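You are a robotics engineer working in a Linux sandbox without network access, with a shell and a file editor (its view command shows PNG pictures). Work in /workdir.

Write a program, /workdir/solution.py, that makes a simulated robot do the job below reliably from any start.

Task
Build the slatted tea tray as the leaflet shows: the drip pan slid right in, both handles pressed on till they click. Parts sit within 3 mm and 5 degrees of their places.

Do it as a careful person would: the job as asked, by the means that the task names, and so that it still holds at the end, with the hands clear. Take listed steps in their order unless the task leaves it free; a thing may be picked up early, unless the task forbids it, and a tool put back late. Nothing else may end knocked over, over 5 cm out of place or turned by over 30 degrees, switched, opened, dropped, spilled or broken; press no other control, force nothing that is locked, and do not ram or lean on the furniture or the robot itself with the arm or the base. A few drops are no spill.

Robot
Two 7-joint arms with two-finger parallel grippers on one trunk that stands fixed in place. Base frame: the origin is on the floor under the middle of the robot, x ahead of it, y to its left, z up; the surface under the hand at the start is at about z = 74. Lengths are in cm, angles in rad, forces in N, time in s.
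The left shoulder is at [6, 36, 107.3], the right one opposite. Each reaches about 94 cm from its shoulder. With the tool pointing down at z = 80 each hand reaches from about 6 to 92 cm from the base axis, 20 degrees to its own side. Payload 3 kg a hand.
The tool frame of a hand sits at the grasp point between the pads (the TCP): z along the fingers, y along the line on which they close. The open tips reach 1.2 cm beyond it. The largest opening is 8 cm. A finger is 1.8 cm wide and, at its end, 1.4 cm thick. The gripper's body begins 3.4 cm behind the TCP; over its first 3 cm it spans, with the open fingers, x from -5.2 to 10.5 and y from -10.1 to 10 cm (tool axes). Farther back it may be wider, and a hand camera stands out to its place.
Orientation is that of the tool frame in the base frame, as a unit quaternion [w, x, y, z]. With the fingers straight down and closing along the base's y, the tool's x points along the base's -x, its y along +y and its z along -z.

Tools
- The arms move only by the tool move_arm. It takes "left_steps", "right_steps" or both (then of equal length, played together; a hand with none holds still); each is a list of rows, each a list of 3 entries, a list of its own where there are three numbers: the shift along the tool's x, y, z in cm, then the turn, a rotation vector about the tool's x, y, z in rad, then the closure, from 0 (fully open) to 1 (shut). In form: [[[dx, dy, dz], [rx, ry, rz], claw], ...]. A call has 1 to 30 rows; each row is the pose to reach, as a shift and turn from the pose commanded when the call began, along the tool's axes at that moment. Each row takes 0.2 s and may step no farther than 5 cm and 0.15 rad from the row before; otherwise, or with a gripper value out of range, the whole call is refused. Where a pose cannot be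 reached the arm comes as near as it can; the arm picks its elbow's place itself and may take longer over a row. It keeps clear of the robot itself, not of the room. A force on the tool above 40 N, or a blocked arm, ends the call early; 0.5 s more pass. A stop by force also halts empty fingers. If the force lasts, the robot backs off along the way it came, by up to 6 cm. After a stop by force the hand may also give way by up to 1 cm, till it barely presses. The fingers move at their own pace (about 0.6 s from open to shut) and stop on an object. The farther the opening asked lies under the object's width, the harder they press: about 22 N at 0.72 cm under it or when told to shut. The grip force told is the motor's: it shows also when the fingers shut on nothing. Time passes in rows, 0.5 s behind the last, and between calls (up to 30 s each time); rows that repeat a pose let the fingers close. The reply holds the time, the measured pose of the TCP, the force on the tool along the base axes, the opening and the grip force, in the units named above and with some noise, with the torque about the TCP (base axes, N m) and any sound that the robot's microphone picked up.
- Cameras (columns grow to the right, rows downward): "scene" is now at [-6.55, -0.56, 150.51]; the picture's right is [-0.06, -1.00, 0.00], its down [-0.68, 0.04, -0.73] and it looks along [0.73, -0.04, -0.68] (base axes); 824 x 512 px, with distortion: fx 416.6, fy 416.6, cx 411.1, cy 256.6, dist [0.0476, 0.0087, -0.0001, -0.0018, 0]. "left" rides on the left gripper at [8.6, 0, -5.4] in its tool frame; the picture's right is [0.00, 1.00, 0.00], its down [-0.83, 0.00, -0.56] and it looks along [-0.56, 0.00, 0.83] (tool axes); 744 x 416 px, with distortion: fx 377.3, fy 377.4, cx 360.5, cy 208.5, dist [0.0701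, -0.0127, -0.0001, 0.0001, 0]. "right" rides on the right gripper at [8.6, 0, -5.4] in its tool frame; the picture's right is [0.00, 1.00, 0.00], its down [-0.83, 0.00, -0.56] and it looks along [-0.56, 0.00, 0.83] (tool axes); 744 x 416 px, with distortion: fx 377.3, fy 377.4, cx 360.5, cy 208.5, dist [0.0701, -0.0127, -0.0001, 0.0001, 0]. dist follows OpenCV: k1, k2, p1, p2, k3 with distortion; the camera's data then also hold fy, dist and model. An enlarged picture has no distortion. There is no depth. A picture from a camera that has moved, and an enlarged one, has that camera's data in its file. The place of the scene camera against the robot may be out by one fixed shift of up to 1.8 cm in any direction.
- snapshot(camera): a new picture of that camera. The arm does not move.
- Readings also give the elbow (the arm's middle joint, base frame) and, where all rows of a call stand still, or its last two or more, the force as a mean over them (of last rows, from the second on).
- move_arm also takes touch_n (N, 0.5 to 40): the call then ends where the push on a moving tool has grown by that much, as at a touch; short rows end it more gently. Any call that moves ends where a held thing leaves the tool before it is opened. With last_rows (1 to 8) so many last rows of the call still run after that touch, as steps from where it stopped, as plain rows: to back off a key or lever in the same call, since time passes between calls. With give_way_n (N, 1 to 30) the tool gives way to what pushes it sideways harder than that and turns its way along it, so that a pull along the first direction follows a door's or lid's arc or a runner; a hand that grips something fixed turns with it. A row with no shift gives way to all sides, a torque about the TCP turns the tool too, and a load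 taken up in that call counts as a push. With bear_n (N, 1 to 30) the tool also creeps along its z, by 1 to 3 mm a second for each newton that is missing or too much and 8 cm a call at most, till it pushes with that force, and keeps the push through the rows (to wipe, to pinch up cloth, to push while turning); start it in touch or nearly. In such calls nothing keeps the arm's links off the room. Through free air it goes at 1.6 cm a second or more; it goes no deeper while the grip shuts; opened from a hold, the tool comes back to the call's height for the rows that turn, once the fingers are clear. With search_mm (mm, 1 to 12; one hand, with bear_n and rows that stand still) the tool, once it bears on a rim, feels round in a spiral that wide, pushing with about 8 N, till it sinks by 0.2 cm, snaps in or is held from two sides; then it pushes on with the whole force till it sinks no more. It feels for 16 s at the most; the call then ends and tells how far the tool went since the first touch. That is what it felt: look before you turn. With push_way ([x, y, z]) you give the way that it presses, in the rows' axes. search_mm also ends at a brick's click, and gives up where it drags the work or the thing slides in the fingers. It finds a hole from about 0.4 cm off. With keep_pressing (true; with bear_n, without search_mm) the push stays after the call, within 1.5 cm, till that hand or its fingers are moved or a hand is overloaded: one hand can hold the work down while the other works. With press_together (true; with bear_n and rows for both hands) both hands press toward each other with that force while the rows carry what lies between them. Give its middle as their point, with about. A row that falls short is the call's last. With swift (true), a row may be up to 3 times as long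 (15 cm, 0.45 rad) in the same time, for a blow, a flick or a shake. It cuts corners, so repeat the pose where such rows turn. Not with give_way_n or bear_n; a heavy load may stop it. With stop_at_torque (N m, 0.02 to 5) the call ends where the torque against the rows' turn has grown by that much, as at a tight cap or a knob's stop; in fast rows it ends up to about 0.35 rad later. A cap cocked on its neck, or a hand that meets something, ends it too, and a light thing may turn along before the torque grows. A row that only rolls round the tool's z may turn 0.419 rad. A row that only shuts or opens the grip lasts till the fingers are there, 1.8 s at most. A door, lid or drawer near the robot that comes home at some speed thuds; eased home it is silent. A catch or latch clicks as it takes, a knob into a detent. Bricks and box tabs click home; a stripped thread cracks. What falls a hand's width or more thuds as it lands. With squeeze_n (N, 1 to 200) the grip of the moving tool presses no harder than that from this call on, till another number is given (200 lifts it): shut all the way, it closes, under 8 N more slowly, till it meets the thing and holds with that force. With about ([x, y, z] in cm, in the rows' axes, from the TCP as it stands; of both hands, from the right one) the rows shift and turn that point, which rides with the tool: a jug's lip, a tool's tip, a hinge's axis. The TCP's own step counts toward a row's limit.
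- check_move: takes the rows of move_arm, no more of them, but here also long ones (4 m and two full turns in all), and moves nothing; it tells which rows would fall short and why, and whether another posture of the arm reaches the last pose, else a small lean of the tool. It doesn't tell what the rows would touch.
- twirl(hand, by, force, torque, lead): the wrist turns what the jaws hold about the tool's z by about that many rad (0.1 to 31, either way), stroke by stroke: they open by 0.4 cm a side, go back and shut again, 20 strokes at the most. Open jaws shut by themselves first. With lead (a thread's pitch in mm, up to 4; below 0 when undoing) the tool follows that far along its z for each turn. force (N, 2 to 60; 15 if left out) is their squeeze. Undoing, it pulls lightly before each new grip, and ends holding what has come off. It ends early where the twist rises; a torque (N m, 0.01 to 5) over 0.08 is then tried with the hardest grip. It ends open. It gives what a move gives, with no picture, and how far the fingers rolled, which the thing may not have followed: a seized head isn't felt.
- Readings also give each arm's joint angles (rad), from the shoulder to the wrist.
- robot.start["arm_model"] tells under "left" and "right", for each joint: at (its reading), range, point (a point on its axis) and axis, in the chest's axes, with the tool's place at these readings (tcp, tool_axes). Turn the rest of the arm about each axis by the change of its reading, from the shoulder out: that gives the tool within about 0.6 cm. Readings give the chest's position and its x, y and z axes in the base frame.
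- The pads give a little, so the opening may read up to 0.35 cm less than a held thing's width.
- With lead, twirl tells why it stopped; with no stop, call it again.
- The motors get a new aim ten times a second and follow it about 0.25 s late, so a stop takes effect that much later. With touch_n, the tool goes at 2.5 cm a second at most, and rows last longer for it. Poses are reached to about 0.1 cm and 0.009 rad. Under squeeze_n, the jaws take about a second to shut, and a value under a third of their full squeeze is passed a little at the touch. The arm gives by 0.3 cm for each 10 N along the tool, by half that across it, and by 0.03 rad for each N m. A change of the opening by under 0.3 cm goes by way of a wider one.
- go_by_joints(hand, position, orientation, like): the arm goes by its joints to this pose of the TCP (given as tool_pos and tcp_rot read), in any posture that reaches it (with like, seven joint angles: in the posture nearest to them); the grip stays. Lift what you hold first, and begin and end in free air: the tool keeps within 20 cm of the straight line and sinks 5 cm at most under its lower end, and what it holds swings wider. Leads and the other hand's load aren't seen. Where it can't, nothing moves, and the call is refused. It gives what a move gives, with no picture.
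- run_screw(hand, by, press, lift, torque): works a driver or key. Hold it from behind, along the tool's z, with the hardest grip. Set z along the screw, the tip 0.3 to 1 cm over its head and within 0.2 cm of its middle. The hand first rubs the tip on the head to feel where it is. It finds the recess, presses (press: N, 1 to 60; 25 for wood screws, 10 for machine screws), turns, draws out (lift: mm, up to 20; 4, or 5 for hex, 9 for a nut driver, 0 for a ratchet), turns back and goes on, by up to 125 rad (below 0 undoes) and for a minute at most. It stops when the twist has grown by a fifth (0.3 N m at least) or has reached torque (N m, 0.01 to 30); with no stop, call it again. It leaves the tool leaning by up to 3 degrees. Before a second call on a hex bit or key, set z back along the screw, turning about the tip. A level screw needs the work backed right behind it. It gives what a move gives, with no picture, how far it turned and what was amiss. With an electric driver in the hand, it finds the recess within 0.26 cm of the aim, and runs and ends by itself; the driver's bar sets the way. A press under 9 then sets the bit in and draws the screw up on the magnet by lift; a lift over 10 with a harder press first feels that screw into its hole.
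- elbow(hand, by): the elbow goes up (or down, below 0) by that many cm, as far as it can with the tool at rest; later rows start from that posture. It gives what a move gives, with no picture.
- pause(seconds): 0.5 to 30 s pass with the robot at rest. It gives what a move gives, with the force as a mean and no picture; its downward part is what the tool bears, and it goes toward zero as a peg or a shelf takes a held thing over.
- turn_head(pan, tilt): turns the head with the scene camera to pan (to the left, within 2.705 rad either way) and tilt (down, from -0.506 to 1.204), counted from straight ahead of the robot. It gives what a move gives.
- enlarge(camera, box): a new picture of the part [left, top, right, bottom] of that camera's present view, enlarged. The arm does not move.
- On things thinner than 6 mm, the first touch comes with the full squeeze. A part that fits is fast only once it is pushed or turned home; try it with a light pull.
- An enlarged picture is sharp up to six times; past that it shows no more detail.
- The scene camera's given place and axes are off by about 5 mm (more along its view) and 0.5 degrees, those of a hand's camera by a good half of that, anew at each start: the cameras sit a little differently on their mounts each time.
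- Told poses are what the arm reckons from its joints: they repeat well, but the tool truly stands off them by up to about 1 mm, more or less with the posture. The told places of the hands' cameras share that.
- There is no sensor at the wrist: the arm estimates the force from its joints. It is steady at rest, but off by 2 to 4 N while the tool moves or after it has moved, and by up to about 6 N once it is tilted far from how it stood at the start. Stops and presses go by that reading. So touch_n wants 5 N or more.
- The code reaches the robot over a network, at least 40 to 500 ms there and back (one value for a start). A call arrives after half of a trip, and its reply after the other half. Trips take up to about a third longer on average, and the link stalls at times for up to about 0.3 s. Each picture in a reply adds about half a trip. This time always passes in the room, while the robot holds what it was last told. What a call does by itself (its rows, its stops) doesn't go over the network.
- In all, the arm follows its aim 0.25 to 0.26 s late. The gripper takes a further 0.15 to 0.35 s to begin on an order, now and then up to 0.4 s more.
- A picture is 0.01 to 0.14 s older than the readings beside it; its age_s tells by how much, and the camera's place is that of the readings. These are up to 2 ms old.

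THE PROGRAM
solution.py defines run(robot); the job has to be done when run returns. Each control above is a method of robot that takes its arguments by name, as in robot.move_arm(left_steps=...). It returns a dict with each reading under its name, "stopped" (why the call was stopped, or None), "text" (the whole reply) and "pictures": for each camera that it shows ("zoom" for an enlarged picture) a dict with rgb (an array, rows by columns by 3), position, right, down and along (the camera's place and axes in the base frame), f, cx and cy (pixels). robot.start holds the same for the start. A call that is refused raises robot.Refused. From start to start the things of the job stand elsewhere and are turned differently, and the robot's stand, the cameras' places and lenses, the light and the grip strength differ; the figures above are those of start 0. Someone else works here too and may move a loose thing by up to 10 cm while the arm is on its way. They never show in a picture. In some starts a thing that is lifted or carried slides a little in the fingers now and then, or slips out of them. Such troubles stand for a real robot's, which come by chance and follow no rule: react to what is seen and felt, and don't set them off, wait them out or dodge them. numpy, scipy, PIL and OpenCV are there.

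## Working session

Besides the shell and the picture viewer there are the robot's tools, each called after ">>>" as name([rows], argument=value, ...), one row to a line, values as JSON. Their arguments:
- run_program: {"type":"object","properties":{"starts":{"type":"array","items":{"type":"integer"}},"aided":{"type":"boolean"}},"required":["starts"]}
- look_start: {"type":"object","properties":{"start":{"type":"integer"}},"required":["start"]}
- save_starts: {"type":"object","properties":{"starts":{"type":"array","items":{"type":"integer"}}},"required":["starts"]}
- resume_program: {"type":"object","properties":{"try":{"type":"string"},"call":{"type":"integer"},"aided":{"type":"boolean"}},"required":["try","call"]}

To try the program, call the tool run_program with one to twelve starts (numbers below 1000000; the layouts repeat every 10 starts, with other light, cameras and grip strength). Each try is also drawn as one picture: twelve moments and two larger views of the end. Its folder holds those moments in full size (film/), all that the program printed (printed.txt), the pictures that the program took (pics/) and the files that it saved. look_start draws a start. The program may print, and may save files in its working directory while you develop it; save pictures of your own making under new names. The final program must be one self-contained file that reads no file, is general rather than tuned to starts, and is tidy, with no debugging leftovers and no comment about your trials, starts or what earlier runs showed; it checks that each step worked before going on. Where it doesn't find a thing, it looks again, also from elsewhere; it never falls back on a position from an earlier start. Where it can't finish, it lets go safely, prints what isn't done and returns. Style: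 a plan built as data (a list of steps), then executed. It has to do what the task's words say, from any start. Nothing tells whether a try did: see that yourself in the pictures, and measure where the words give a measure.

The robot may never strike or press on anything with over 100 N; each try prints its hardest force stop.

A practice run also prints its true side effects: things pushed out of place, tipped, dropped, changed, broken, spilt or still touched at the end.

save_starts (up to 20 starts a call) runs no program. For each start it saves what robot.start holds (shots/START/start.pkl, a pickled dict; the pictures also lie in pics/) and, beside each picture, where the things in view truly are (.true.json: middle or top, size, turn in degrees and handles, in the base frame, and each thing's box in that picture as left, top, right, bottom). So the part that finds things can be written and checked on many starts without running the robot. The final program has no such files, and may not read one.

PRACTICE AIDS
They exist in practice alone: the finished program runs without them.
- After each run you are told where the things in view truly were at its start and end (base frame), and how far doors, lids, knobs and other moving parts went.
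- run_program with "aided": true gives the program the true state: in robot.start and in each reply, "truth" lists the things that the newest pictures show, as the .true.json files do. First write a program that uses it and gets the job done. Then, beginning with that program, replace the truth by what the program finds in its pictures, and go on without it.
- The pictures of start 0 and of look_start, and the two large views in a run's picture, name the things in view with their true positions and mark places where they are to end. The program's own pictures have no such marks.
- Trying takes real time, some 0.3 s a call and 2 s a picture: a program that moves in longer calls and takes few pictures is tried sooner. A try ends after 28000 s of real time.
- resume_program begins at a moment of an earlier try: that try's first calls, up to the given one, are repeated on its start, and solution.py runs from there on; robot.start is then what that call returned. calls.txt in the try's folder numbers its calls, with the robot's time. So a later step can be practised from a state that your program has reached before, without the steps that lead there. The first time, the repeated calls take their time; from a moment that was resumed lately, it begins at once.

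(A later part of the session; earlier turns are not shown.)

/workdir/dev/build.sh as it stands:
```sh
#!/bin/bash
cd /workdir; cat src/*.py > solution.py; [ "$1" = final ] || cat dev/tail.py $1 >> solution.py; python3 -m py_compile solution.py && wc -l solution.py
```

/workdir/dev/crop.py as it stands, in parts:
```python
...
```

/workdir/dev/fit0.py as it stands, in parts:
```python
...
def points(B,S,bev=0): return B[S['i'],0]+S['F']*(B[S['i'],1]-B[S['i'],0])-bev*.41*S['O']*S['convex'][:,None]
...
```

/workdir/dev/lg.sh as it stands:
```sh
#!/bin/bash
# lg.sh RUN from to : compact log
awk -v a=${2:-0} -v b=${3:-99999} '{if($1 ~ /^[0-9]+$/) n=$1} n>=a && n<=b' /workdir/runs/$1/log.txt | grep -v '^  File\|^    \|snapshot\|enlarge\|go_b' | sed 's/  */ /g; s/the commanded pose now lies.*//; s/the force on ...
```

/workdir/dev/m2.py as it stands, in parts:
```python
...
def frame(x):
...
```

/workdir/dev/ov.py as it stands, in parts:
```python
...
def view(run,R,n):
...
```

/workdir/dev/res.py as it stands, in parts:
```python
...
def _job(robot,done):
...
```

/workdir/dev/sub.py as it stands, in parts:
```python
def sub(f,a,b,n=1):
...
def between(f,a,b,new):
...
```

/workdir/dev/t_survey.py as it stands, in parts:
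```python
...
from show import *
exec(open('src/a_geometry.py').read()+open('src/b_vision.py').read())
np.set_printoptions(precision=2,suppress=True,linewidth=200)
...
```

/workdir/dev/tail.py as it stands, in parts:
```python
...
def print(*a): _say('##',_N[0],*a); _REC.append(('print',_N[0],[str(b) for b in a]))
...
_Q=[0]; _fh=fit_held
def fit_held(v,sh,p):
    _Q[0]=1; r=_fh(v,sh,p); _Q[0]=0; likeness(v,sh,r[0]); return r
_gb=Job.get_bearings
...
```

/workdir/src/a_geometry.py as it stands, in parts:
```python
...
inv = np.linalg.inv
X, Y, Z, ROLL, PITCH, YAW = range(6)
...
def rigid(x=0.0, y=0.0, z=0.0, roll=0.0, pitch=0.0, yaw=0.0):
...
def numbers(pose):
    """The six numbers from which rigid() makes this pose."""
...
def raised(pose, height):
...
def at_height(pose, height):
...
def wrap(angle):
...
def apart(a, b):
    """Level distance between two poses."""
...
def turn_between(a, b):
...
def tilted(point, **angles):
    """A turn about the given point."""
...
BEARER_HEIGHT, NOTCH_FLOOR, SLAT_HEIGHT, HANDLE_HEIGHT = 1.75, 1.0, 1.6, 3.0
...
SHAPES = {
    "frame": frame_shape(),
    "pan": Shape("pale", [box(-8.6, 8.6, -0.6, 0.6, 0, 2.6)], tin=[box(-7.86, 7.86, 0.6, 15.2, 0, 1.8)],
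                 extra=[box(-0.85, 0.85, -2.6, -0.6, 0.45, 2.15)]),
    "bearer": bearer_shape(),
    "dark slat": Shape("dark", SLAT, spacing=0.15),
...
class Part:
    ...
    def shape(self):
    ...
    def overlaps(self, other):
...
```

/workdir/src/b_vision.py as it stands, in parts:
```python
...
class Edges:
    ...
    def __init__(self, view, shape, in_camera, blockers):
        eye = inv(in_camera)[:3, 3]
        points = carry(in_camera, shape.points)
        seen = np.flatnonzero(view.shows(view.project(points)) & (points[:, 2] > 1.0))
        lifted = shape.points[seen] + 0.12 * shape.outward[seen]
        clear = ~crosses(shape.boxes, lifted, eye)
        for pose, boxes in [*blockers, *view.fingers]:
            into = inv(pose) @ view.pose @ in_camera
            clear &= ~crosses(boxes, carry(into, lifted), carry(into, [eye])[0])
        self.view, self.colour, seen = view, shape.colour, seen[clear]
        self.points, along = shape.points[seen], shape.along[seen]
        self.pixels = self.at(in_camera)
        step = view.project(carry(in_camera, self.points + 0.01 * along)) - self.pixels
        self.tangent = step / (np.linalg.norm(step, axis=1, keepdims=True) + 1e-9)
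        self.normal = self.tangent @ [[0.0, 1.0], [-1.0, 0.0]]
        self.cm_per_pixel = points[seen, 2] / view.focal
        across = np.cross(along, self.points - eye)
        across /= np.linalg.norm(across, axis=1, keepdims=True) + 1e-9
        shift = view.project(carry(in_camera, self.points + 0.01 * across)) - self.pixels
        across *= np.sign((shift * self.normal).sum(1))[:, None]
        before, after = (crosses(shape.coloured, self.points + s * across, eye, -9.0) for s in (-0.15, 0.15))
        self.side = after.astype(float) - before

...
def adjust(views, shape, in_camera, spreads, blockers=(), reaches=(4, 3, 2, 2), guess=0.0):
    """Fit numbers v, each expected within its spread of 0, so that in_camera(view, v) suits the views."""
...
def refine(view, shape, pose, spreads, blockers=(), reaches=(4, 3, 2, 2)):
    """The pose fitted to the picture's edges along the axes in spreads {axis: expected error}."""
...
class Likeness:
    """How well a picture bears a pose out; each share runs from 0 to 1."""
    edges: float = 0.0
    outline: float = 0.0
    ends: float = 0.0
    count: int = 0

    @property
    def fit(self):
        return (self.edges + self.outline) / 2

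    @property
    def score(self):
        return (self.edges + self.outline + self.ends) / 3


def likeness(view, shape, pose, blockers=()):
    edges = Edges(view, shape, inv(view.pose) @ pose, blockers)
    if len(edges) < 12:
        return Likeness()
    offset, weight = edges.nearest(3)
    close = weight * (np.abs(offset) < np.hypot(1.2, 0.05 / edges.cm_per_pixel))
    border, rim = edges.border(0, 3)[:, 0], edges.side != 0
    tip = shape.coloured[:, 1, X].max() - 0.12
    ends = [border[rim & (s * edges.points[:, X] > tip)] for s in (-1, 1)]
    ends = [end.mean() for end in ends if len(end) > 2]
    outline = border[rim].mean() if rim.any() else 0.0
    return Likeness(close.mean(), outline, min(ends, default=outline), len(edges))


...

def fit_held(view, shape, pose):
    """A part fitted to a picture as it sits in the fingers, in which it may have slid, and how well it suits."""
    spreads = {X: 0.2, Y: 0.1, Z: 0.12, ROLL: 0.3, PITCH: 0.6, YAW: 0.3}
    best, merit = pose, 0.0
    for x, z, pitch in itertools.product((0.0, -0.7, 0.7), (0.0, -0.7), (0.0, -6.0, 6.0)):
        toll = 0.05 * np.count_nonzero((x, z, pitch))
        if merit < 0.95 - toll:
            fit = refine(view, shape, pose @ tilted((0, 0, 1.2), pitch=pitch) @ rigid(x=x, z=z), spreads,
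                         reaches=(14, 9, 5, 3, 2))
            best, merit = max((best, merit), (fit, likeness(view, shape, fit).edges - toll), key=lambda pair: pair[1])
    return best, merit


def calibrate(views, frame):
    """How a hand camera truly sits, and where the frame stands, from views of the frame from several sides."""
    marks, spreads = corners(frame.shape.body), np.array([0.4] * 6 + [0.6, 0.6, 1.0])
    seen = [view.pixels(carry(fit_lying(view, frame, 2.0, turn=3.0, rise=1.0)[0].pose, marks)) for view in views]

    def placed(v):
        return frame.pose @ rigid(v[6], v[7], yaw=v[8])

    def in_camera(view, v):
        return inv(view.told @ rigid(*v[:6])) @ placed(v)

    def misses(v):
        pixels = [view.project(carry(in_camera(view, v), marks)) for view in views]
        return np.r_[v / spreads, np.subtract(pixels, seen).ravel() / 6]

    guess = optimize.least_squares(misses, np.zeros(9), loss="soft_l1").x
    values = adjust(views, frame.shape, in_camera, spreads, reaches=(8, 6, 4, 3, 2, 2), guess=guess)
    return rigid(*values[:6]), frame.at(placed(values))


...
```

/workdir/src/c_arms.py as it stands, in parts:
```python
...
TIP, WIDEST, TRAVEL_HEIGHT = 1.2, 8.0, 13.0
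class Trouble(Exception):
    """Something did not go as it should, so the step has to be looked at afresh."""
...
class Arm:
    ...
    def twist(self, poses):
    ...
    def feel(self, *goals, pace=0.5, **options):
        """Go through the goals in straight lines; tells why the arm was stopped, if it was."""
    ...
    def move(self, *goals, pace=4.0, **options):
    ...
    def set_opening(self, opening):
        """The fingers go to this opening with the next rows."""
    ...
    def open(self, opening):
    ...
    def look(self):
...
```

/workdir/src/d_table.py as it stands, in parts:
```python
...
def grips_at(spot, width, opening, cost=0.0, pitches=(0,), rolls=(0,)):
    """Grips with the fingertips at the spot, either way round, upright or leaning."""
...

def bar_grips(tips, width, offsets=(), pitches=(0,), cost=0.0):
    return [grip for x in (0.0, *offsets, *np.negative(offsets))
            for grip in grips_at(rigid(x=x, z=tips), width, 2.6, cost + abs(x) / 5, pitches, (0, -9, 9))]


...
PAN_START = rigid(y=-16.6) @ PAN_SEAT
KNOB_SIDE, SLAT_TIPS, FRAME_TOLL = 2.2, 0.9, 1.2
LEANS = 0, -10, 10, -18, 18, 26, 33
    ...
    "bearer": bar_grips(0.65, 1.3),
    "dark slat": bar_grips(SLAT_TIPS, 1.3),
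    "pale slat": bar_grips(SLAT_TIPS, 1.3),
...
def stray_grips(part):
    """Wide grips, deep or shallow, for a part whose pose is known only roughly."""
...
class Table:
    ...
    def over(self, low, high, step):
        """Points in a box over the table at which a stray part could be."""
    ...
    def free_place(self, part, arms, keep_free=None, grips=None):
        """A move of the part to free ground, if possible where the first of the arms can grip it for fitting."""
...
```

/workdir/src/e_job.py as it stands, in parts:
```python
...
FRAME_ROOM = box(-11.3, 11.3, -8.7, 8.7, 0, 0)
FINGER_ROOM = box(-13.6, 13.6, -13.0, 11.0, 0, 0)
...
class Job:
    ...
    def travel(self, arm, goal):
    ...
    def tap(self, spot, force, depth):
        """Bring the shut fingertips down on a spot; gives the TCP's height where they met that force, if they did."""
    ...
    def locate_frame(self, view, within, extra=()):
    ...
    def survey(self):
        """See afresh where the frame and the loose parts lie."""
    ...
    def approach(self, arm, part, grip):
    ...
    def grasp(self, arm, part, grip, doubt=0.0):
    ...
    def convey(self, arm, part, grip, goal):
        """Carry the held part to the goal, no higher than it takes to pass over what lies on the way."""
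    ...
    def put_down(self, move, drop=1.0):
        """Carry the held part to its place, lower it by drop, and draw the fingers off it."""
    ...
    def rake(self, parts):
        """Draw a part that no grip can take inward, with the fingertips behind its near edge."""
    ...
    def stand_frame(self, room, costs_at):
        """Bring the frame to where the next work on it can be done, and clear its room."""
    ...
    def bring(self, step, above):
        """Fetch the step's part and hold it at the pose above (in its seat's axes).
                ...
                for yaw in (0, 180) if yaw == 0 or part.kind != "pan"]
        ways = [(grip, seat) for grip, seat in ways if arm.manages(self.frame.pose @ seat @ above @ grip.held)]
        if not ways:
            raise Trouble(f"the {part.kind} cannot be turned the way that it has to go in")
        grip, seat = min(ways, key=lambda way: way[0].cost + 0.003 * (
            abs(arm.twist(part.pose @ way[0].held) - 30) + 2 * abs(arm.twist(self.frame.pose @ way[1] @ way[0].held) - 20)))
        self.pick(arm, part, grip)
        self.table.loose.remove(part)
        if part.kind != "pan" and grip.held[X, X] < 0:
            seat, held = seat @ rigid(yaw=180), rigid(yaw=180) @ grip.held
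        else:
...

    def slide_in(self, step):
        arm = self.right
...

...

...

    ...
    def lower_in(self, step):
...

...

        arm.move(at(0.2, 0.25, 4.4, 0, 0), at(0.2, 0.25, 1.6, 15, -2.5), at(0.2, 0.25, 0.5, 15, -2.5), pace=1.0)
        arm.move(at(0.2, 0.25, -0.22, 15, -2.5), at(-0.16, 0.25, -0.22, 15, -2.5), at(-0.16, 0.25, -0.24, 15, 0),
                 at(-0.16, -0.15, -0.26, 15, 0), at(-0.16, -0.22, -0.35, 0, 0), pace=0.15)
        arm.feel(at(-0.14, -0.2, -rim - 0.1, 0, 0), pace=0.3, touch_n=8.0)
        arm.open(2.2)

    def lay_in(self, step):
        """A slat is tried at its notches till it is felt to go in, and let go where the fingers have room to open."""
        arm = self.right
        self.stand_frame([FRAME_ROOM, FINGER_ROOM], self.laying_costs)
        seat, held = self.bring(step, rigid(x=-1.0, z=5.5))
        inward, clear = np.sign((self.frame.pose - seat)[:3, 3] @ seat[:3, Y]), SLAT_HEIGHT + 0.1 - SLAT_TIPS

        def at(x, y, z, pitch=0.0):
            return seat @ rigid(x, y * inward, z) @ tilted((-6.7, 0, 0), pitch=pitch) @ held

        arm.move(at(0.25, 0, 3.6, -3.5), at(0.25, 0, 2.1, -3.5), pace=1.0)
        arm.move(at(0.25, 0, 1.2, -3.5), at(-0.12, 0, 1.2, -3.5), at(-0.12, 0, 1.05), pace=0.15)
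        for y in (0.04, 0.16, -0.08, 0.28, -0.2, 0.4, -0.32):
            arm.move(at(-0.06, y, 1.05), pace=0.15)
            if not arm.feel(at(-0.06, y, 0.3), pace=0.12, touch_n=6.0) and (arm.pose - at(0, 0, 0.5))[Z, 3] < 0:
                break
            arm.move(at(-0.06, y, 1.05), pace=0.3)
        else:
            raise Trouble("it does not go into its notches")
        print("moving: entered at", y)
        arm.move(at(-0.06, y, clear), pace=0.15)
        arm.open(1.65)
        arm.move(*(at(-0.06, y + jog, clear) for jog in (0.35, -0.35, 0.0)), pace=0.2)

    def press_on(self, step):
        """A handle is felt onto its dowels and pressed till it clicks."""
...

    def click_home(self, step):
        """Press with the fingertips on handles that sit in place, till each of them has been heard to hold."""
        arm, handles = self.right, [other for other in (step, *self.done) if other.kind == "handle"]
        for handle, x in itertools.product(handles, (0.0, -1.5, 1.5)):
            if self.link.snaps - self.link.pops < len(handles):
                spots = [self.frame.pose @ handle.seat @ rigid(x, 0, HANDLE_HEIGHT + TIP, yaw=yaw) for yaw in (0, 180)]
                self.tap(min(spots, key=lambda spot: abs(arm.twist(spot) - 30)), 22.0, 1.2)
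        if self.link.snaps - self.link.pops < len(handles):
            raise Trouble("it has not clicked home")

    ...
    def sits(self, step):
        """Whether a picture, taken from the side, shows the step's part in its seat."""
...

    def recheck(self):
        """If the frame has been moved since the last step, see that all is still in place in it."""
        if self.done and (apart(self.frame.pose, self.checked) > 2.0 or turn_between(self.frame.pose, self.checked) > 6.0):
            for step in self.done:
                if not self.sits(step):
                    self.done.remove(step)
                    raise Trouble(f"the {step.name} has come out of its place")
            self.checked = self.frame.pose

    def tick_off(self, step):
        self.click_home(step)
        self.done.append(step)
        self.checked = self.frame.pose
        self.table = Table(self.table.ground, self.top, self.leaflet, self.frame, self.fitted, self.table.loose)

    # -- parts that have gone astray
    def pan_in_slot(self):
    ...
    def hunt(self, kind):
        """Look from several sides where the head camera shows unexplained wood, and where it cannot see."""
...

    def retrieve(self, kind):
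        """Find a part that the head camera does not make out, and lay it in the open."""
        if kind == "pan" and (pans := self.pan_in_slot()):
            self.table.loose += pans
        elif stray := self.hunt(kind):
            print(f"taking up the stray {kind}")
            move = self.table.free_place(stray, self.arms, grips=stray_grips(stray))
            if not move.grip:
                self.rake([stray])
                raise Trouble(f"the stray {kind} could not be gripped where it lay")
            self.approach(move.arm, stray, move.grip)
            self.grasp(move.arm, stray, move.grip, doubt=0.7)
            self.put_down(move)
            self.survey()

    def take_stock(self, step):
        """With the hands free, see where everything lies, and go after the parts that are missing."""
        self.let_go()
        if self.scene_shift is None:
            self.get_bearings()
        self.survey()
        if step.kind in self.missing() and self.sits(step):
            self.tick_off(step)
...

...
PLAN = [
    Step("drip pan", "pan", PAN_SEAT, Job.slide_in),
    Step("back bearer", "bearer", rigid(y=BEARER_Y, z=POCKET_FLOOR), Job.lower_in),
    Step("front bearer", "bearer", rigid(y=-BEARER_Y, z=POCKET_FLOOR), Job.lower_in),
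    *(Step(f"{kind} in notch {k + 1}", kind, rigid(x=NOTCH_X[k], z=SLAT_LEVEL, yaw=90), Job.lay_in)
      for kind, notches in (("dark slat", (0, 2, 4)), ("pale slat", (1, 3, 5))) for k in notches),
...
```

```bash
cd /workdir && python3 - <<'E'
import sys; sys.path.insert(0,'dev')
from sub import *
f='src/b_vision.py'
sub(f,"""        self.points, along = shape.points[seen], shape.along[seen]
""","""        self.points, along = shape.points[seen], shape.along[seen]
        self.crosswise = np.abs(along[:, X]) < 0.7
""")
sub(f,"""    ends: float = 0.0
    count: int = 0
""","""    ends: float = 0.0
    crosswise: float = 0.0      # as edges, but only of those that run across the part's length
    count: int = 0
""")
sub(f,"""    return Likeness(close.mean(), outline, min(ends, default=outline), len(edges))
""","""    crosswise = close[edges.crosswise].sum() / max(edges.crosswise.sum(), 8)
    return Likeness(close.mean(), outline, min(ends, default=outline), crosswise, len(edges))
""")
between(f,"    best, merit = pose, 0.0\n","def calibrate(",'''    best, merit = pose, 0.0
    starts = itertools.product(np.linspace(-1.2, 1.2, 9), (0.0, -0.35, -0.7), (0.0, -6.0, 6.0))
    for x, z, pitch in sorted(starts, key=np.count_nonzero):
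        toll = 0.05 * np.count_nonzero((x, z, pitch))
        if merit < 0.95 - toll:
            fit = refine(view, shape, pose @ tilted((0, 0, 1.2), pitch=pitch) @ rigid(x=x, z=z), spreads,
                         reaches=(12, 8, 5, 3, 2))
            like = likeness(view, shape, fit)
            best, merit = max((best, merit), (fit, (like.edges + like.crosswise) / 2 - toll), key=lambda pair: pair[1])
    return best, merit


''')
E
cat dev/sub.py; grep -n "def calibrate" src/b_vision.py; python3 dev/t_held2.py 018
```

```text
def sub(f,a,b,n=1):
    f='/workdir/'+f; s=open(f).read(); assert s.count(a)>=1,(f,a); assert n==0 or s.count(a)==n,(f,a,s.count(a)); open(f,'w').write(s.replace(a,b))
def between(f,a,b,new):
    f='/workdir/'+f; s=open(f).read(); i=s.index(a); j=s.index(b,i+1); open(f,'w').write(s[:i]+new+s[j:])
254:def calibrate(views, frame):
start51 59 pan [-0.    0.01  0.05 -0.   -0.4   0.07] 1.0 -> [-0.    0.01  0.05 -0.   -0.42  0.07] 0.5
start51 309 pale slat [-0.03  0.03  0.01 -0.02 -0.3   0.  ] 0.87 -> [ 0.32  0.03  0.03 -0.08 -0.34  0.08] 0.95
start52 72 pan [-0.   -0.04  0.08  0.02 -0.18 -0.24] 1.0 -> [-0.   -0.04  0.08  0.02 -0.18 -0.24] 0.5
start52 210 dark slat [-0.2  -0.09  0.04  0.08 -0.21 -0.01] 0.97 -> [-0.2  -0.09  0.04  0.08 -0.21 -0.01] 0.98
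start52 242 dark slat [-0.17 -0.04 -0.15 -0.02  0.16 -0.23] 0.91 -> [-0.25 -0.04 -0.13  0.05 -0.18 -0.27] 0.94
start53 70 pan [-0.   -0.01  0.03  0.   -0.02 -0.13] 1.0 -> [-0.   -0.01  0.03  0.   -0.03 -0.13] 0.5
start53 277 pale slat [ 0.02 -0.   -0.23  0.04  5.09 -0.27] 0.88 -> [ 0.    0.02 -0.19  0.3   5.53 -0.16] 0.91
start53 323 handle [-0.16 -0.02  0.14  0.02 -0.2   0.01] 0.79 -> [-0.16 -0.02  0.14  0.02 -0.23  0.  ] 0.73
start54 70 pan [ 0.   -0.03 -0.01  0.01 -0.32 -0.06] 1.0 -> [ 0.   -0.03 -0.01  0.01 -0.34 -0.05] 0.5
start54 251 dark slat [ 0.01  0.06 -0.15  0.02 -0.48  0.07] 0.9 -> [-0.9   0.05  0.07  0.   -6.42 -0.09] 0.85
start56 59 pan [-0.    0.09  0.09 -0.03 -0.1  -0.  ] 1.0 -> [-0.    0.09  0.09 -0.04 -0.09  0.  ] 0.5
start56 135 dark slat [-0.23  0.06  0.02  0.1   0.37 -0.15] 0.98 -> [-0.23  0.06  0.02  0.11  0.38 -0.15] 0.98
start56 167 dark slat [-0.02  0.1  -0.22 -0.09  0.11  0.23] 0.95 -> [-0.02  0.1  -0.22 -0.09  0.2   0.23] 0.96
start56 282 handle [-0.14  0.09  0.2  -0.12  0.28  0.  ] 0.81 -> [-0.14  0.09  0.2  -0.1   0.25 -0.03] 0.76
start57 71 pan [ 0.   -0.07 -0.09  0.03 -0.27  0.02] 1.0 -> [ 0.   -0.07 -0.09  0.03 -0.26  0.02] 0.5
start58 70 pan [-0.   -0.    0.01  0.   -0.14 -0.17] 1.0 -> [-0.97  0.03 -0.42 -0.11  6.52  0.28] 0.59
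start58 180 dark slat [ 0.08 -0.04 -0.04  0.    0.03 -0.17] 0.91 -> [-0.26 -0.04 -0.05  0.06 -0.4  -0.23] 0.93
start59 58 pan [-0.    0.08  0.08 -0.03 -0.14  0.01] 1.0 -> [-0.    0.08  0.08 -0.04 -0.15  0.01] 0.5
start59 119 dark slat [-0.24  0.09 -0.07 -0.03  0.5   0.15] 0.92 -> [-0.24  0.09 -0.07 -0.03  0.51  0.14] 0.85
start59 219 pale slat [-0.08  0.09  0.04 -0.08  0.05  0.17] 0.84 -> [-0.88  0.09  0.17 -0.01 -6.13  0.02] 0.85
pan 8 median [-0.    0.    0.04 -0.   -0.16  0.01] mad [0.   0.05 0.07 0.03 0.17 0.09] merit [0.5 0.5 0.5] t 1.10
bearer 17 median [ 0.04  0.02  0.06  0.   -0.22 -0.05] mad [0.04 0.06 0.09 0.13 0.23 0.11] merit [0.82 0.83 0.86] t 0.66
dark slat 25 median [-0.12  0.01 -0.08  0.02 -0.28 -0.01] mad [0.11 0.08 0.08 0.05 0.33 0.19] merit [0.85 0.87 0.96] t 0.10
pale slat 26 median [ 0.03  0.03 -0.   -0.03 -0.35  0.02] mad [0.06 0.07 0.07 0.07 0.25 0.2 ] merit [0.85 0.95 0.99] t 0.05
handle 14 median [-0.1   0.04  0.14 -0.01 -0.17 -0.05] mad [0.05 0.07 0.03 0.1  0.09 0.09] merit [0.73 0.77 0.82] t 0.67
```

```bash
cd /workdir && python3 dev/crop.py 3 0.6 018_start54:251:300,0,450,330 018_start59:219:300,0,450,330 018_start58:180:300,0,450,330 018_start53:323:290,0,440,330
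```

```text
(no output)
```

View /workdir/pics/a.png

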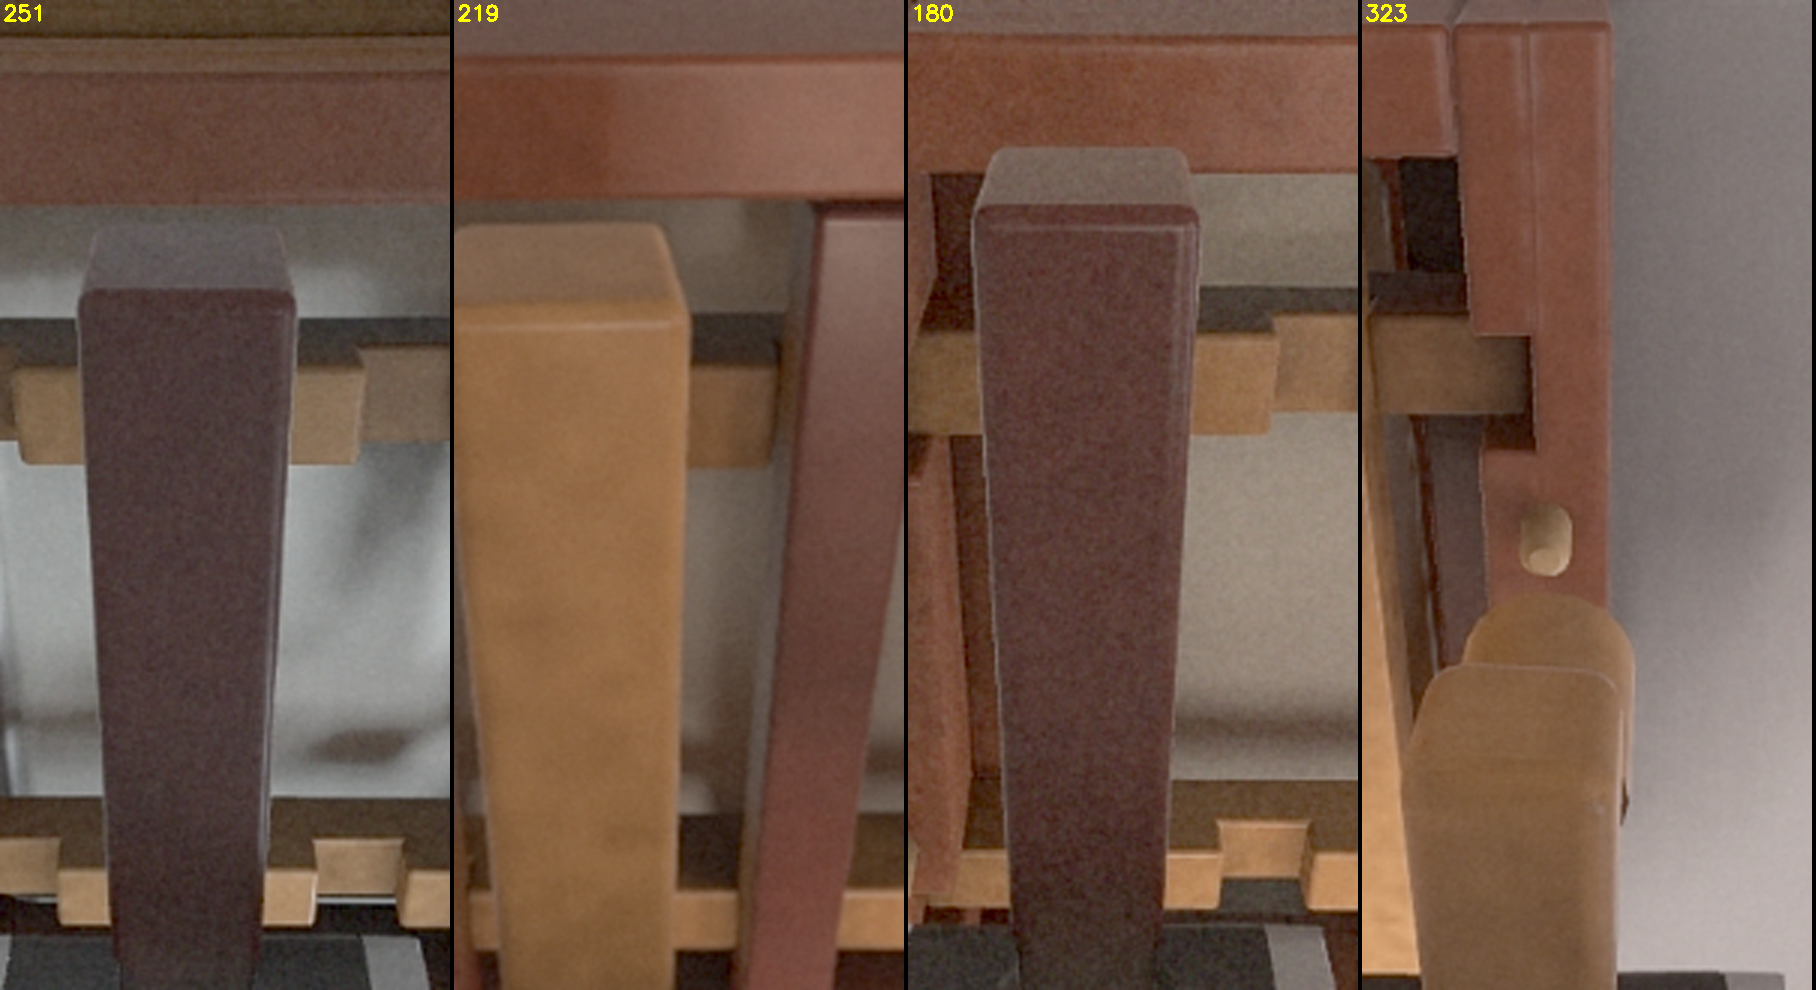

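```bash
cd /workdir && python3 - <<'E'
import sys; sys.path.insert(0,'dev')
from sub import *
f='src/b_vision.py'
sub(f,"""    crosswise = close[edges.crosswise].sum() / max(edges.crosswise.sum(), 8)
""","""    crosswise = np.average(close, weights=edges.crosswise + 0.02)
""")
between(f,"def fit_held(","def calibrate(",'''def fit_held(views, shape, pose):
    """How a part has slid in the fingers from the pose that it should have in the last view, and how well that suits.

    The hand has moved between the views, so only the part's own edges stay in place in them.
    """
    in_camera, best, merit = inv(views[-1].pose) @ pose, np.zeros(6), 0.0

    def toll(slide):
        return (np.abs(slide[[X, Z, PITCH]]) > (0.28, 0.28, 2.0)) @ (0.04, 0.06, 0.1)

    def placed(slide):
        return in_camera @ tilted((0, 0, 1.4), pitch=slide[PITCH]) @ rigid(*slide[:PITCH], 0.0, slide[YAW])

    starts = itertools.product((0.0, -0.3, 0.3, -0.6, 0.6, -0.9, 0.9), [0], (0.0, -0.5), [0], (0.0, -6.0, 6.0), [0])
    for start in sorted(np.array(list(starts)), key=toll):
        if merit < 0.95 - toll(start):
            slide = start + adjust(views, shape, lambda view, v: placed(start + v), (0.2, 0.1, 0.12, 0.3, 0.6, 0.3),
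                                   reaches=(12, 8, 5, 3, 2))
            likes = [likeness(view, shape, view.pose @ placed(slide)) for view in views]
            suits = np.mean([(like.edges, like.crosswise) for like in likes]) - toll(slide)
            best, merit = max((best, merit), (slide, suits), key=lambda pair: pair[1])
    return best, merit


''')
f='src/d_table.py'
sub(f,"""def bar_grips(tips, width, offsets=(), pitches=(0,), cost=0.0):
    return [grip for x in (0.0, *offsets, *np.negative(offsets))
            for grip in grips_at(rigid(x=x, z=tips), width, 2.6, cost + abs(x) / 5, pitches, (0, -9, 9))]
""","""def bar_grips(tips, width, offsets=(), pitches=(0,), cost=0.0, rolls=(0, -9, 9)):
    return [grip for x in (0.0, *offsets, *np.negative(offsets))
            for grip in grips_at(rigid(x=x, z=tips), width, 2.6, cost + abs(x) / 5, pitches, rolls)]
""")
sub(f,"2.2, 0.9, 1.2","2.2, 1.15, 1.2")
sub(f,"bar_grips(SLAT_TIPS, 1.3),","bar_grips(SLAT_TIPS, 1.3, rolls=(0,)),",2)
f='src/e_job.py'
between(f,"        if part.kind != \"pan\" and grip.held[X, X] < 0:","    def slide_in(",'''        # A part that is taken with a leaning hand rides up on its lower edge as the fingers square it.
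        held = at_height(grip.held, arm.pose[Z, 3] - self.level - abs(arm.pose[Z, Y]) * grip.width / 2)
        goal = self.frame.pose @ seat @ rigid(yaw=0) @ held
        if part.kind != "pan" and held[X, X] < 0:
            seat, held = seat @ rigid(yaw=180), rigid(yaw=180) @ held
        goal = self.frame.pose @ seat @ above @ held
        self.convey(arm, part, grip, goal @ rigid(0.8, 0.0, 1.0) @ inv(grip.held))
        views = [arm.look()]
        arm.move(goal)
        views.append(arm.look())
        slide, merit = fit_held(views, part.shape, arm.pose @ inv(held))
        print("moving: held", slide, merit, held[Z, 3] - grip.held[Z, 3])
        if merit < 0.6 or (np.abs(slide[[X, Z, PITCH]]) > (1.1, 0.35, 2.5)).any():
            raise Trouble(f"the {part.kind} has slid in the fingers")
        if part.kind != "pan":
            pose = refine(views[-1], part.shape, arm.pose @ inv(held) @ rigid(*slide[:Z], yaw=slide[YAW]),
                          {X: 0.1, Y: 0.1, YAW: 0.3}, reaches=(5, 3, 2))
            self.locate_frame(views[-1], 0.8, [(pose, part.shape.boxes)])
            held = inv(pose) @ arm.pose
            print("moving: now", numbers(held))
        return self.frame.pose @ seat, held

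''')
sub(f,"""        goal = self.frame.pose @ seat @ rigid(yaw=0) @ held
""","")
sub(f,"""        arm.move(at(0.2, 0.25, -0.22, 15, -2.5), at(-0.16, 0.25, -0.22, 15, -2.5), at(-0.16, 0.25, -0.24, 15, 0),
                 at(-0.16, -0.15, -0.26, 15, 0), at(-0.16, -0.22, -0.35, 0, 0), pace=0.15)
""","""        arm.move(at(0.2, 0.25, -0.28, 15, -2.5), at(-0.16, 0.25, -0.28, 15, -2.5), at(-0.16, 0.25, -0.28, 15, 0),
                 at(-0.16, -0.15, -0.32, 15, 0), at(-0.16, -0.22, -0.4, 0, 0), pace=0.15)
""")
between(f,"    def lay_in(","    def press_on(",'''    def lay_in(self, step):
        """A slat is held by its very top, so that the fingers have room to open once it is felt to be in its notches."""
        arm = self.right
        self.stand_frame([FRAME_ROOM, FINGER_ROOM], self.laying_costs)
        seat, held = self.bring(step, rigid(x=-1.0, z=5.5))
        inward = np.sign((self.frame.pose - seat)[:3, 3] @ seat[:3, Y])
        clear = SLAT_HEIGHT + 0.08 + TIP - held[Z, 3]

        def at(x, y, z, pitch=0.0):
            return seat @ rigid(x, y * inward, z) @ tilted((-6.7, 0, 0), pitch=pitch) @ held

        arm.move(at(0.28, 0, 3.6, -3.5), at(0.28, 0, 2.1, -3.5), pace=1.0)
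        arm.move(at(0.28, 0, 1.2, -3.5), at(-0.14, 0, 1.2, -3.5), at(-0.14, 0, 1.05), pace=0.15)
        for y in (0.0, 0.16, -0.16, 0.0, 0.3, -0.3):
            arm.move(at(-0.06, y, 1.05), pace=0.15)
            arm.feel(at(-0.06, y, 0.3), pace=0.12, touch_n=6.0)
            print("moving: peck", y, numbers(inv(at(0, 0, 0)) @ arm.pose), clear)
            if (arm.pose - at(0, 0, 0.56))[Z, 3] < 0:
                arm.move(at(-0.06, y, clear), pace=0.15)
                return arm.open(1.65)
            arm.move(at(-0.06, y, 1.05), pace=0.3)
        raise Trouble("it does not go into its notches")

''')
f='dev/tail.py'
sub(f,"""    _Q[0]=1; r=_fh(v,sh,p); _Q[0]=0; likeness(v,sh,r[0]); return r""","""    _Q[0]=1; n=len(_REC); r=_fh(v,sh,p); del _REC[n:]; _REC.append(('held',_N[0],[w.n for w in v],[k for k in SHAPES if SHAPES[k] is sh][0],p))
    for w in v: likeness(w,sh,w.pose@inv(v[-1].pose)@p@tilted((0,0,1.4),pitch=r[0][4])@rigid(*r[0][:4],0,r[0][5]))
    _Q[0]=0; return r""")
E
python3 dev/res.py 018_start52 360 > dev/x_wedge.py; cat >> dev/x_wedge.py <<'E'
def _run(robot):
    job=_job(robot,8); arm=job.right; step=PLAN[8]; job.survey(); job.sits(step)
    for z,y in ((1.72,0.0),(1.62,0.0),(1.62,0.3)):
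        seat=job.frame.pose@step.seat; inward=np.sign((job.frame.pose-seat)[:3,3]@seat[:3,Y])
        hand=min((seat@rigid(y=y*inward,z=z+TIP,yaw=a) for a in (0,180)),key=lambda p:abs(arm.twist(p)-20))
        arm.set_opening(3.2); job.travel(arm,raised(hand,2.5)); arm.feel(hand,pace=0.3,touch_n=8.0); arm.open(0.0); w=arm.width; arm.look()
        print('grip',z,y,w)
        if w>0.9:
            arm.move(raised(hand,0.3),pace=0.15); print('lifted',arm.width); arm.look()
            for dy in (0,-.2,.2,-.4):
                h=rigid(*(dy*inward*seat[:3,Y]))@hand; arm.move(raised(h,0.3),pace=0.15); arm.feel(h,pace=0.12,touch_n=6.0); print(dy,arm.width,(arm.pose-h)[2,3]); arm.move(raised(h,0.3),pace=0.15)
            arm.move(hand,pace=0.15)
        arm.open(max(1.65,w+0.45))
        if job.sits(step): break
E
dev/build.sh dev/x_wedge.py
```

```text
1832 solution.py
```

>>> resume_program(try="018_start52", call=360)

```text
start 52: the program ran to its end; ended at 773 s after 17 calls; force stops 0; side effects: none; picture: runs/019_start52/film.png
truly, at the start (base frame, cm): tea tray frame middle [80.8, -9.0, 77.1], turned -111.0 degrees; drip pan middle [81.6, -37.2, 75.3], turned -171.0 degrees; notched bearer middle [60.8, -18.8, 74.9], turned -92.0 degrees; notched bearer middle [64.5, -37.5, 74.9], turned 93.0 degrees; dark slat middle [85.1, 10.1, 74.8], turned -86.0 degrees; pale slat middle [67.0, 8.1, 74.8], turned 78.0 degrees; dark slat middle [83.5, 14.2, 74.8], turned -90.0 degrees; pale slat middle [64.1, 16.2, 74.8], turned -99.0 degrees; dark slat middle [92.4, 23.1, 74.8], turned 158.0 degrees; pale slat middle [65.8, 29.7, 74.8], turned -165.0 degrees; tray handle middle [63.0, -0.3, 75.5], turned 90.0 degrees; tray handle middle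 [63.4, -4.5, 75.5], turned -78.0 degrees; needle case middle [58.0, 45.5, 72.9], turned -85.0 degrees; wax tin middle [66.0, 46.5, 73.0], turned -90.0 degrees; reel middle [75.0, 47.0, 73.2], turned -90.0 degrees
truly, at the end (base frame, cm): tea tray frame middle [75.4, -26.1, 77.1], turned 98.0 degrees; drip pan middle [77.8, -25.8, 75.8], turned 98.0 degrees; notched bearer middle [71.3, -26.6, 77.5], turned -82.0 degrees; notched bearer middle [79.6, -25.4, 77.5], turned 98.0 degrees; dark slat middle [75.5, -27.4, 78.5], turned -82.0 degrees; pale slat middle [76.0, -30.2, 78.5], turned 98.0 degrees; dark slat middle [76.4, -32.9, 78.5], turned -82.0 degrees; pale slat middle [75.2, -24.6, 78.5], turned -82.0 degrees; dark slat middle [74.7, -21.8, 78.5], turned 98.0 degrees; pale slat middle [74.4, -19.1, 78.5], turned 98.0 degrees; tray handle middle [63.0, -0.3, 75.5], turned 90.0 degrees; tray handle middle [63.4, -4.5, 75.5], turned -78.0 degrees; tray leaflet middle [103.9, -10.0, 87.3], turned -90.0 degrees
truly, parts that move: kit box inner wall turns from 90 (shut) to 0 (open) degrees: -0 at the start, -0 to -0 on the way, -0 at the end
13 grip 1.72 0.0 0.0
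```

```bash
cd /workdir && dev/lg.sh 019_start52 5 17 170; python3 dev/ov.py 019_start52 13r,17r 0.6 2
```

```text
 survey real 958 cpu 3 frame [ 75.33 -26.14 98.12] handle[63,0,0] handle[63,-5,12]
8 r move 3 [ 71.69 -26.6 91.57 -0.1 0.24 8.02] w 7.99 F [-0.1, -0.2, -0.5] t 761.8 
 fit 9 frame [ 75.35 -26.14 74.07 0. 0. 97.97] [0.85 0.87 0.82] 657
 fit 9 pale slat [ 74.42 -19.21 77.76 0. 0.26 -172.47] [0.36 0.19 0.2 ] 263
## 9 moving: pale slat in notch 6 [-0.04 0.01 0.09 0. 0.26 -0.44] 0.36
10 r move 4 [ 74.4 -19.22 83.07 0.21 -0.24 7.91] w 3.17 F [0.3, -1.4, 0.8] t 764.4 
11 r move 9 {'touch_n': 8.0} [ 74.37 -19.19 80.54 0.22 -0.13 7.91] w 3.17 F [1.3, -0.2, 0.7] t 766.9 
12 r move 1 [ 74.36 -19.18 80.55 0.22 -0.13 7.91] w 0.0 F [1.0, -1.0, -0.2] t 768.2 
## 13 grip 1.72 0.0 0.0
14 r move 1 [ 74.37 -19.19 80.56 0.22 -0.13 7.91] w 1.58 F [0.9, -0.8, -0.5] t 769.8 
15 r move 2 [ 74.38 -19.23 84.54 0.1 -0.24 7.91] w 1.58 F [1.1, -1.7, 0.0] t 770.9 
16 r move 4 [ 71.63 -26.28 91.59 -0.23 0. 2.41] w 7.99 F [0.7, 1.6, -1.0] t 772.6 
 fit 17 frame [ 75.37 -26.13 74.07 0. 0. 97.99] [0.85 0.86 0.81] 664
 fit 17 pale slat [ 74.38 -19.2 77.79 0. -0.36 -172.05] [0.93 0.37 0.66] 270
## 17 moving: pale slat in notch 6 [ 0.01 -0.01 0.12 -0. -0.36 -0.03] 0.93
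```

View /workdir/pics/a.png

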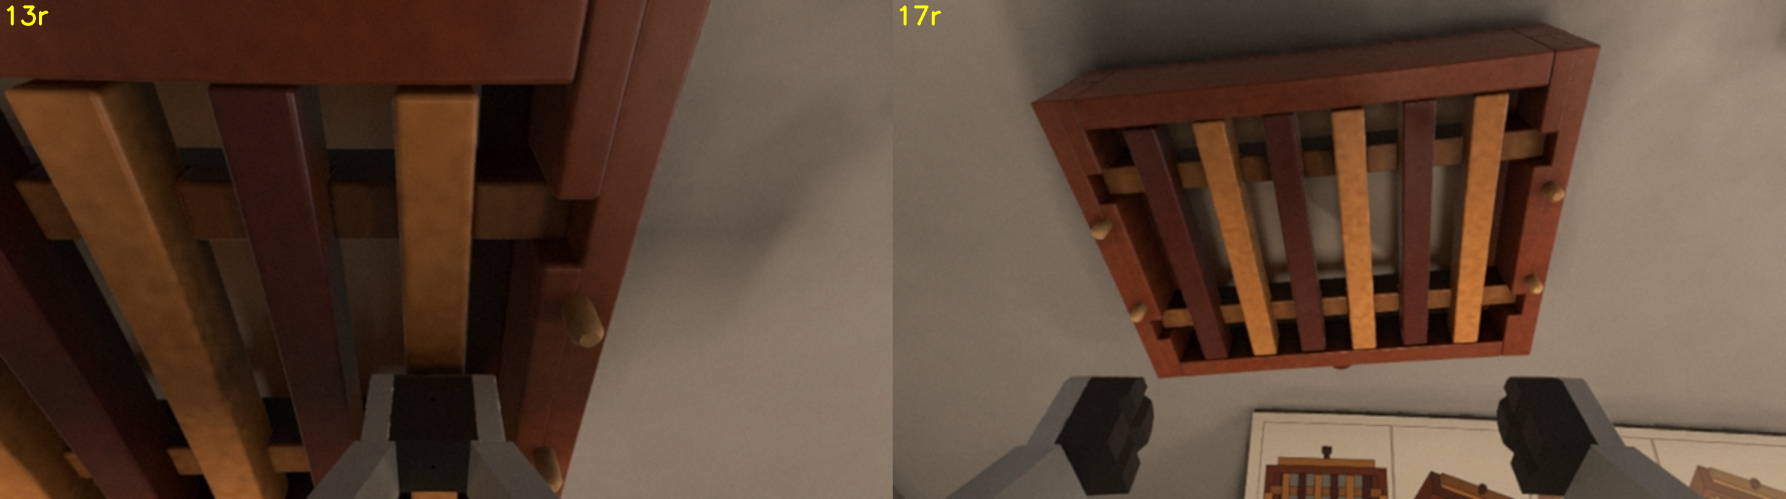

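```bash
cd /workdir && python3 - <<'E'
import sys; sys.path.insert(0,'dev')
from sub import *
f='src/e_job.py'
sub(f,"""                spots = [self.frame.pose @ handle.seat @ rigid(x, 0, HANDLE_HEIGHT + TIP, yaw=yaw) for yaw in (0, 180)]
                self.tap(min(spots, key=lambda spot: abs(arm.twist(spot) - 30)), 22.0, 1.2)
""","""                self.tap(self.over(handle, HANDLE_HEIGHT, x), 22.0, 1.2)
""")
sub(f,"""        arm, handles = self.right, [other for other in (step, *self.done) if other.kind == "handle"]
""","""        handles = [other for other in (step, *self.done) if other.kind == "handle"]
""")
sub(f,"""    def click_home(self, step):""",'''    def over(self, step, z, x=0.0):
        """The right hand's pose with its fingertips at that point over the step's seat."""
        hands = (self.frame.pose @ step.seat @ rigid(x, 0.0, z + TIP, yaw=yaw) for yaw in (0, 180))
        return min(hands, key=lambda hand: abs(self.right.twist(hand) - 30))

    def settle(self, step):
        """Help a part that is all but in place: press a handle down, or stand a leaning slat up so that it drops in."""
        arm = self.right
        if step.kind == "handle":
            self.tap(self.over(step, HANDLE_HEIGHT), 22.0, 1.2)
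        else:
            hand = self.over(step, SLAT_HEIGHT + 0.1)
            arm.set_opening(3.2)
            self.travel(arm, raised(hand, 2.5))
            arm.move(hand, pace=0.3, touch_n=8.0)
            arm.open(0.0)
            arm.open(arm.width + 0.45)
        if not self.sits(step):
            raise Trouble(f"the {step.name} does not settle")
        self.tick_off(step)

    def click_home(self, step):''')
between(f,"    def retrieve(","    def take_stock(",'''    def retrieve(self, kind):
        """Find a part that the head camera does not make out, and lay it in the open."""
        if kind == "pan" and (pans := self.pan_in_slot()):
            self.table.loose += pans
        elif stray := self.hunt(kind):
            for step in (step for step in self.pending if step.kind == kind and kind not in ("pan", "bearer")):
                off = numbers(inv(self.frame.pose @ step.seat) @ stray.pose)
                if not stray.roll and (np.abs([*off[:YAW], wrap(2 * off[YAW]) / 2]) < (0.5, 0.45, 1.1, 1, 6, 5)).all():
                    return self.settle(step)
            print(f"taking up the stray {kind}")
            move = self.table.free_place(stray, self.arms, grips=stray_grips(stray))
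            if stray.overlaps(self.frame):
                self.checked = None
            if not move.grip:
                self.rake([stray])
                raise Trouble(f"the stray {kind} could not be gripped where it lay")
            self.approach(move.arm, stray, move.grip)
            self.grasp(move.arm, stray, move.grip, doubt=0.7)
            self.put_down(move)
            self.survey()

''')
between(f,"    def recheck(","    def tick_off(",'''    def recheck(self):
        """If the frame has been moved or meddled with since the last step, see that all is still in place in it."""
        pose = self.frame.pose
        if self.checked is None or apart(pose, self.checked) > 2.0 or turn_between(pose, self.checked) > 6.0:
            for step in self.done:
                if not self.sits(step):
                    self.done.remove(step)
                    raise Trouble(f"the {step.name} has come out of its place")
            self.checked = self.frame.pose

''')
sub(f,"""        self.done.append(step)
        self.checked = self.frame.pose
""","""        self.done.append(step)
        if self.checked is not None or len(self.done) == 1:
            self.checked = self.frame.pose
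""")
E
cat > dev/x_inspect.py <<'E'
_fin=Job.finish
def _fin2(s):
    if not s.pending:
        print('moving: INSPECT')
        for step in s.plan: s.sits(step)
    _fin(s)
Job.finish=_fin2
E
dev/build.sh dev/x_inspect.py
```

```text
1845 solution.py
```

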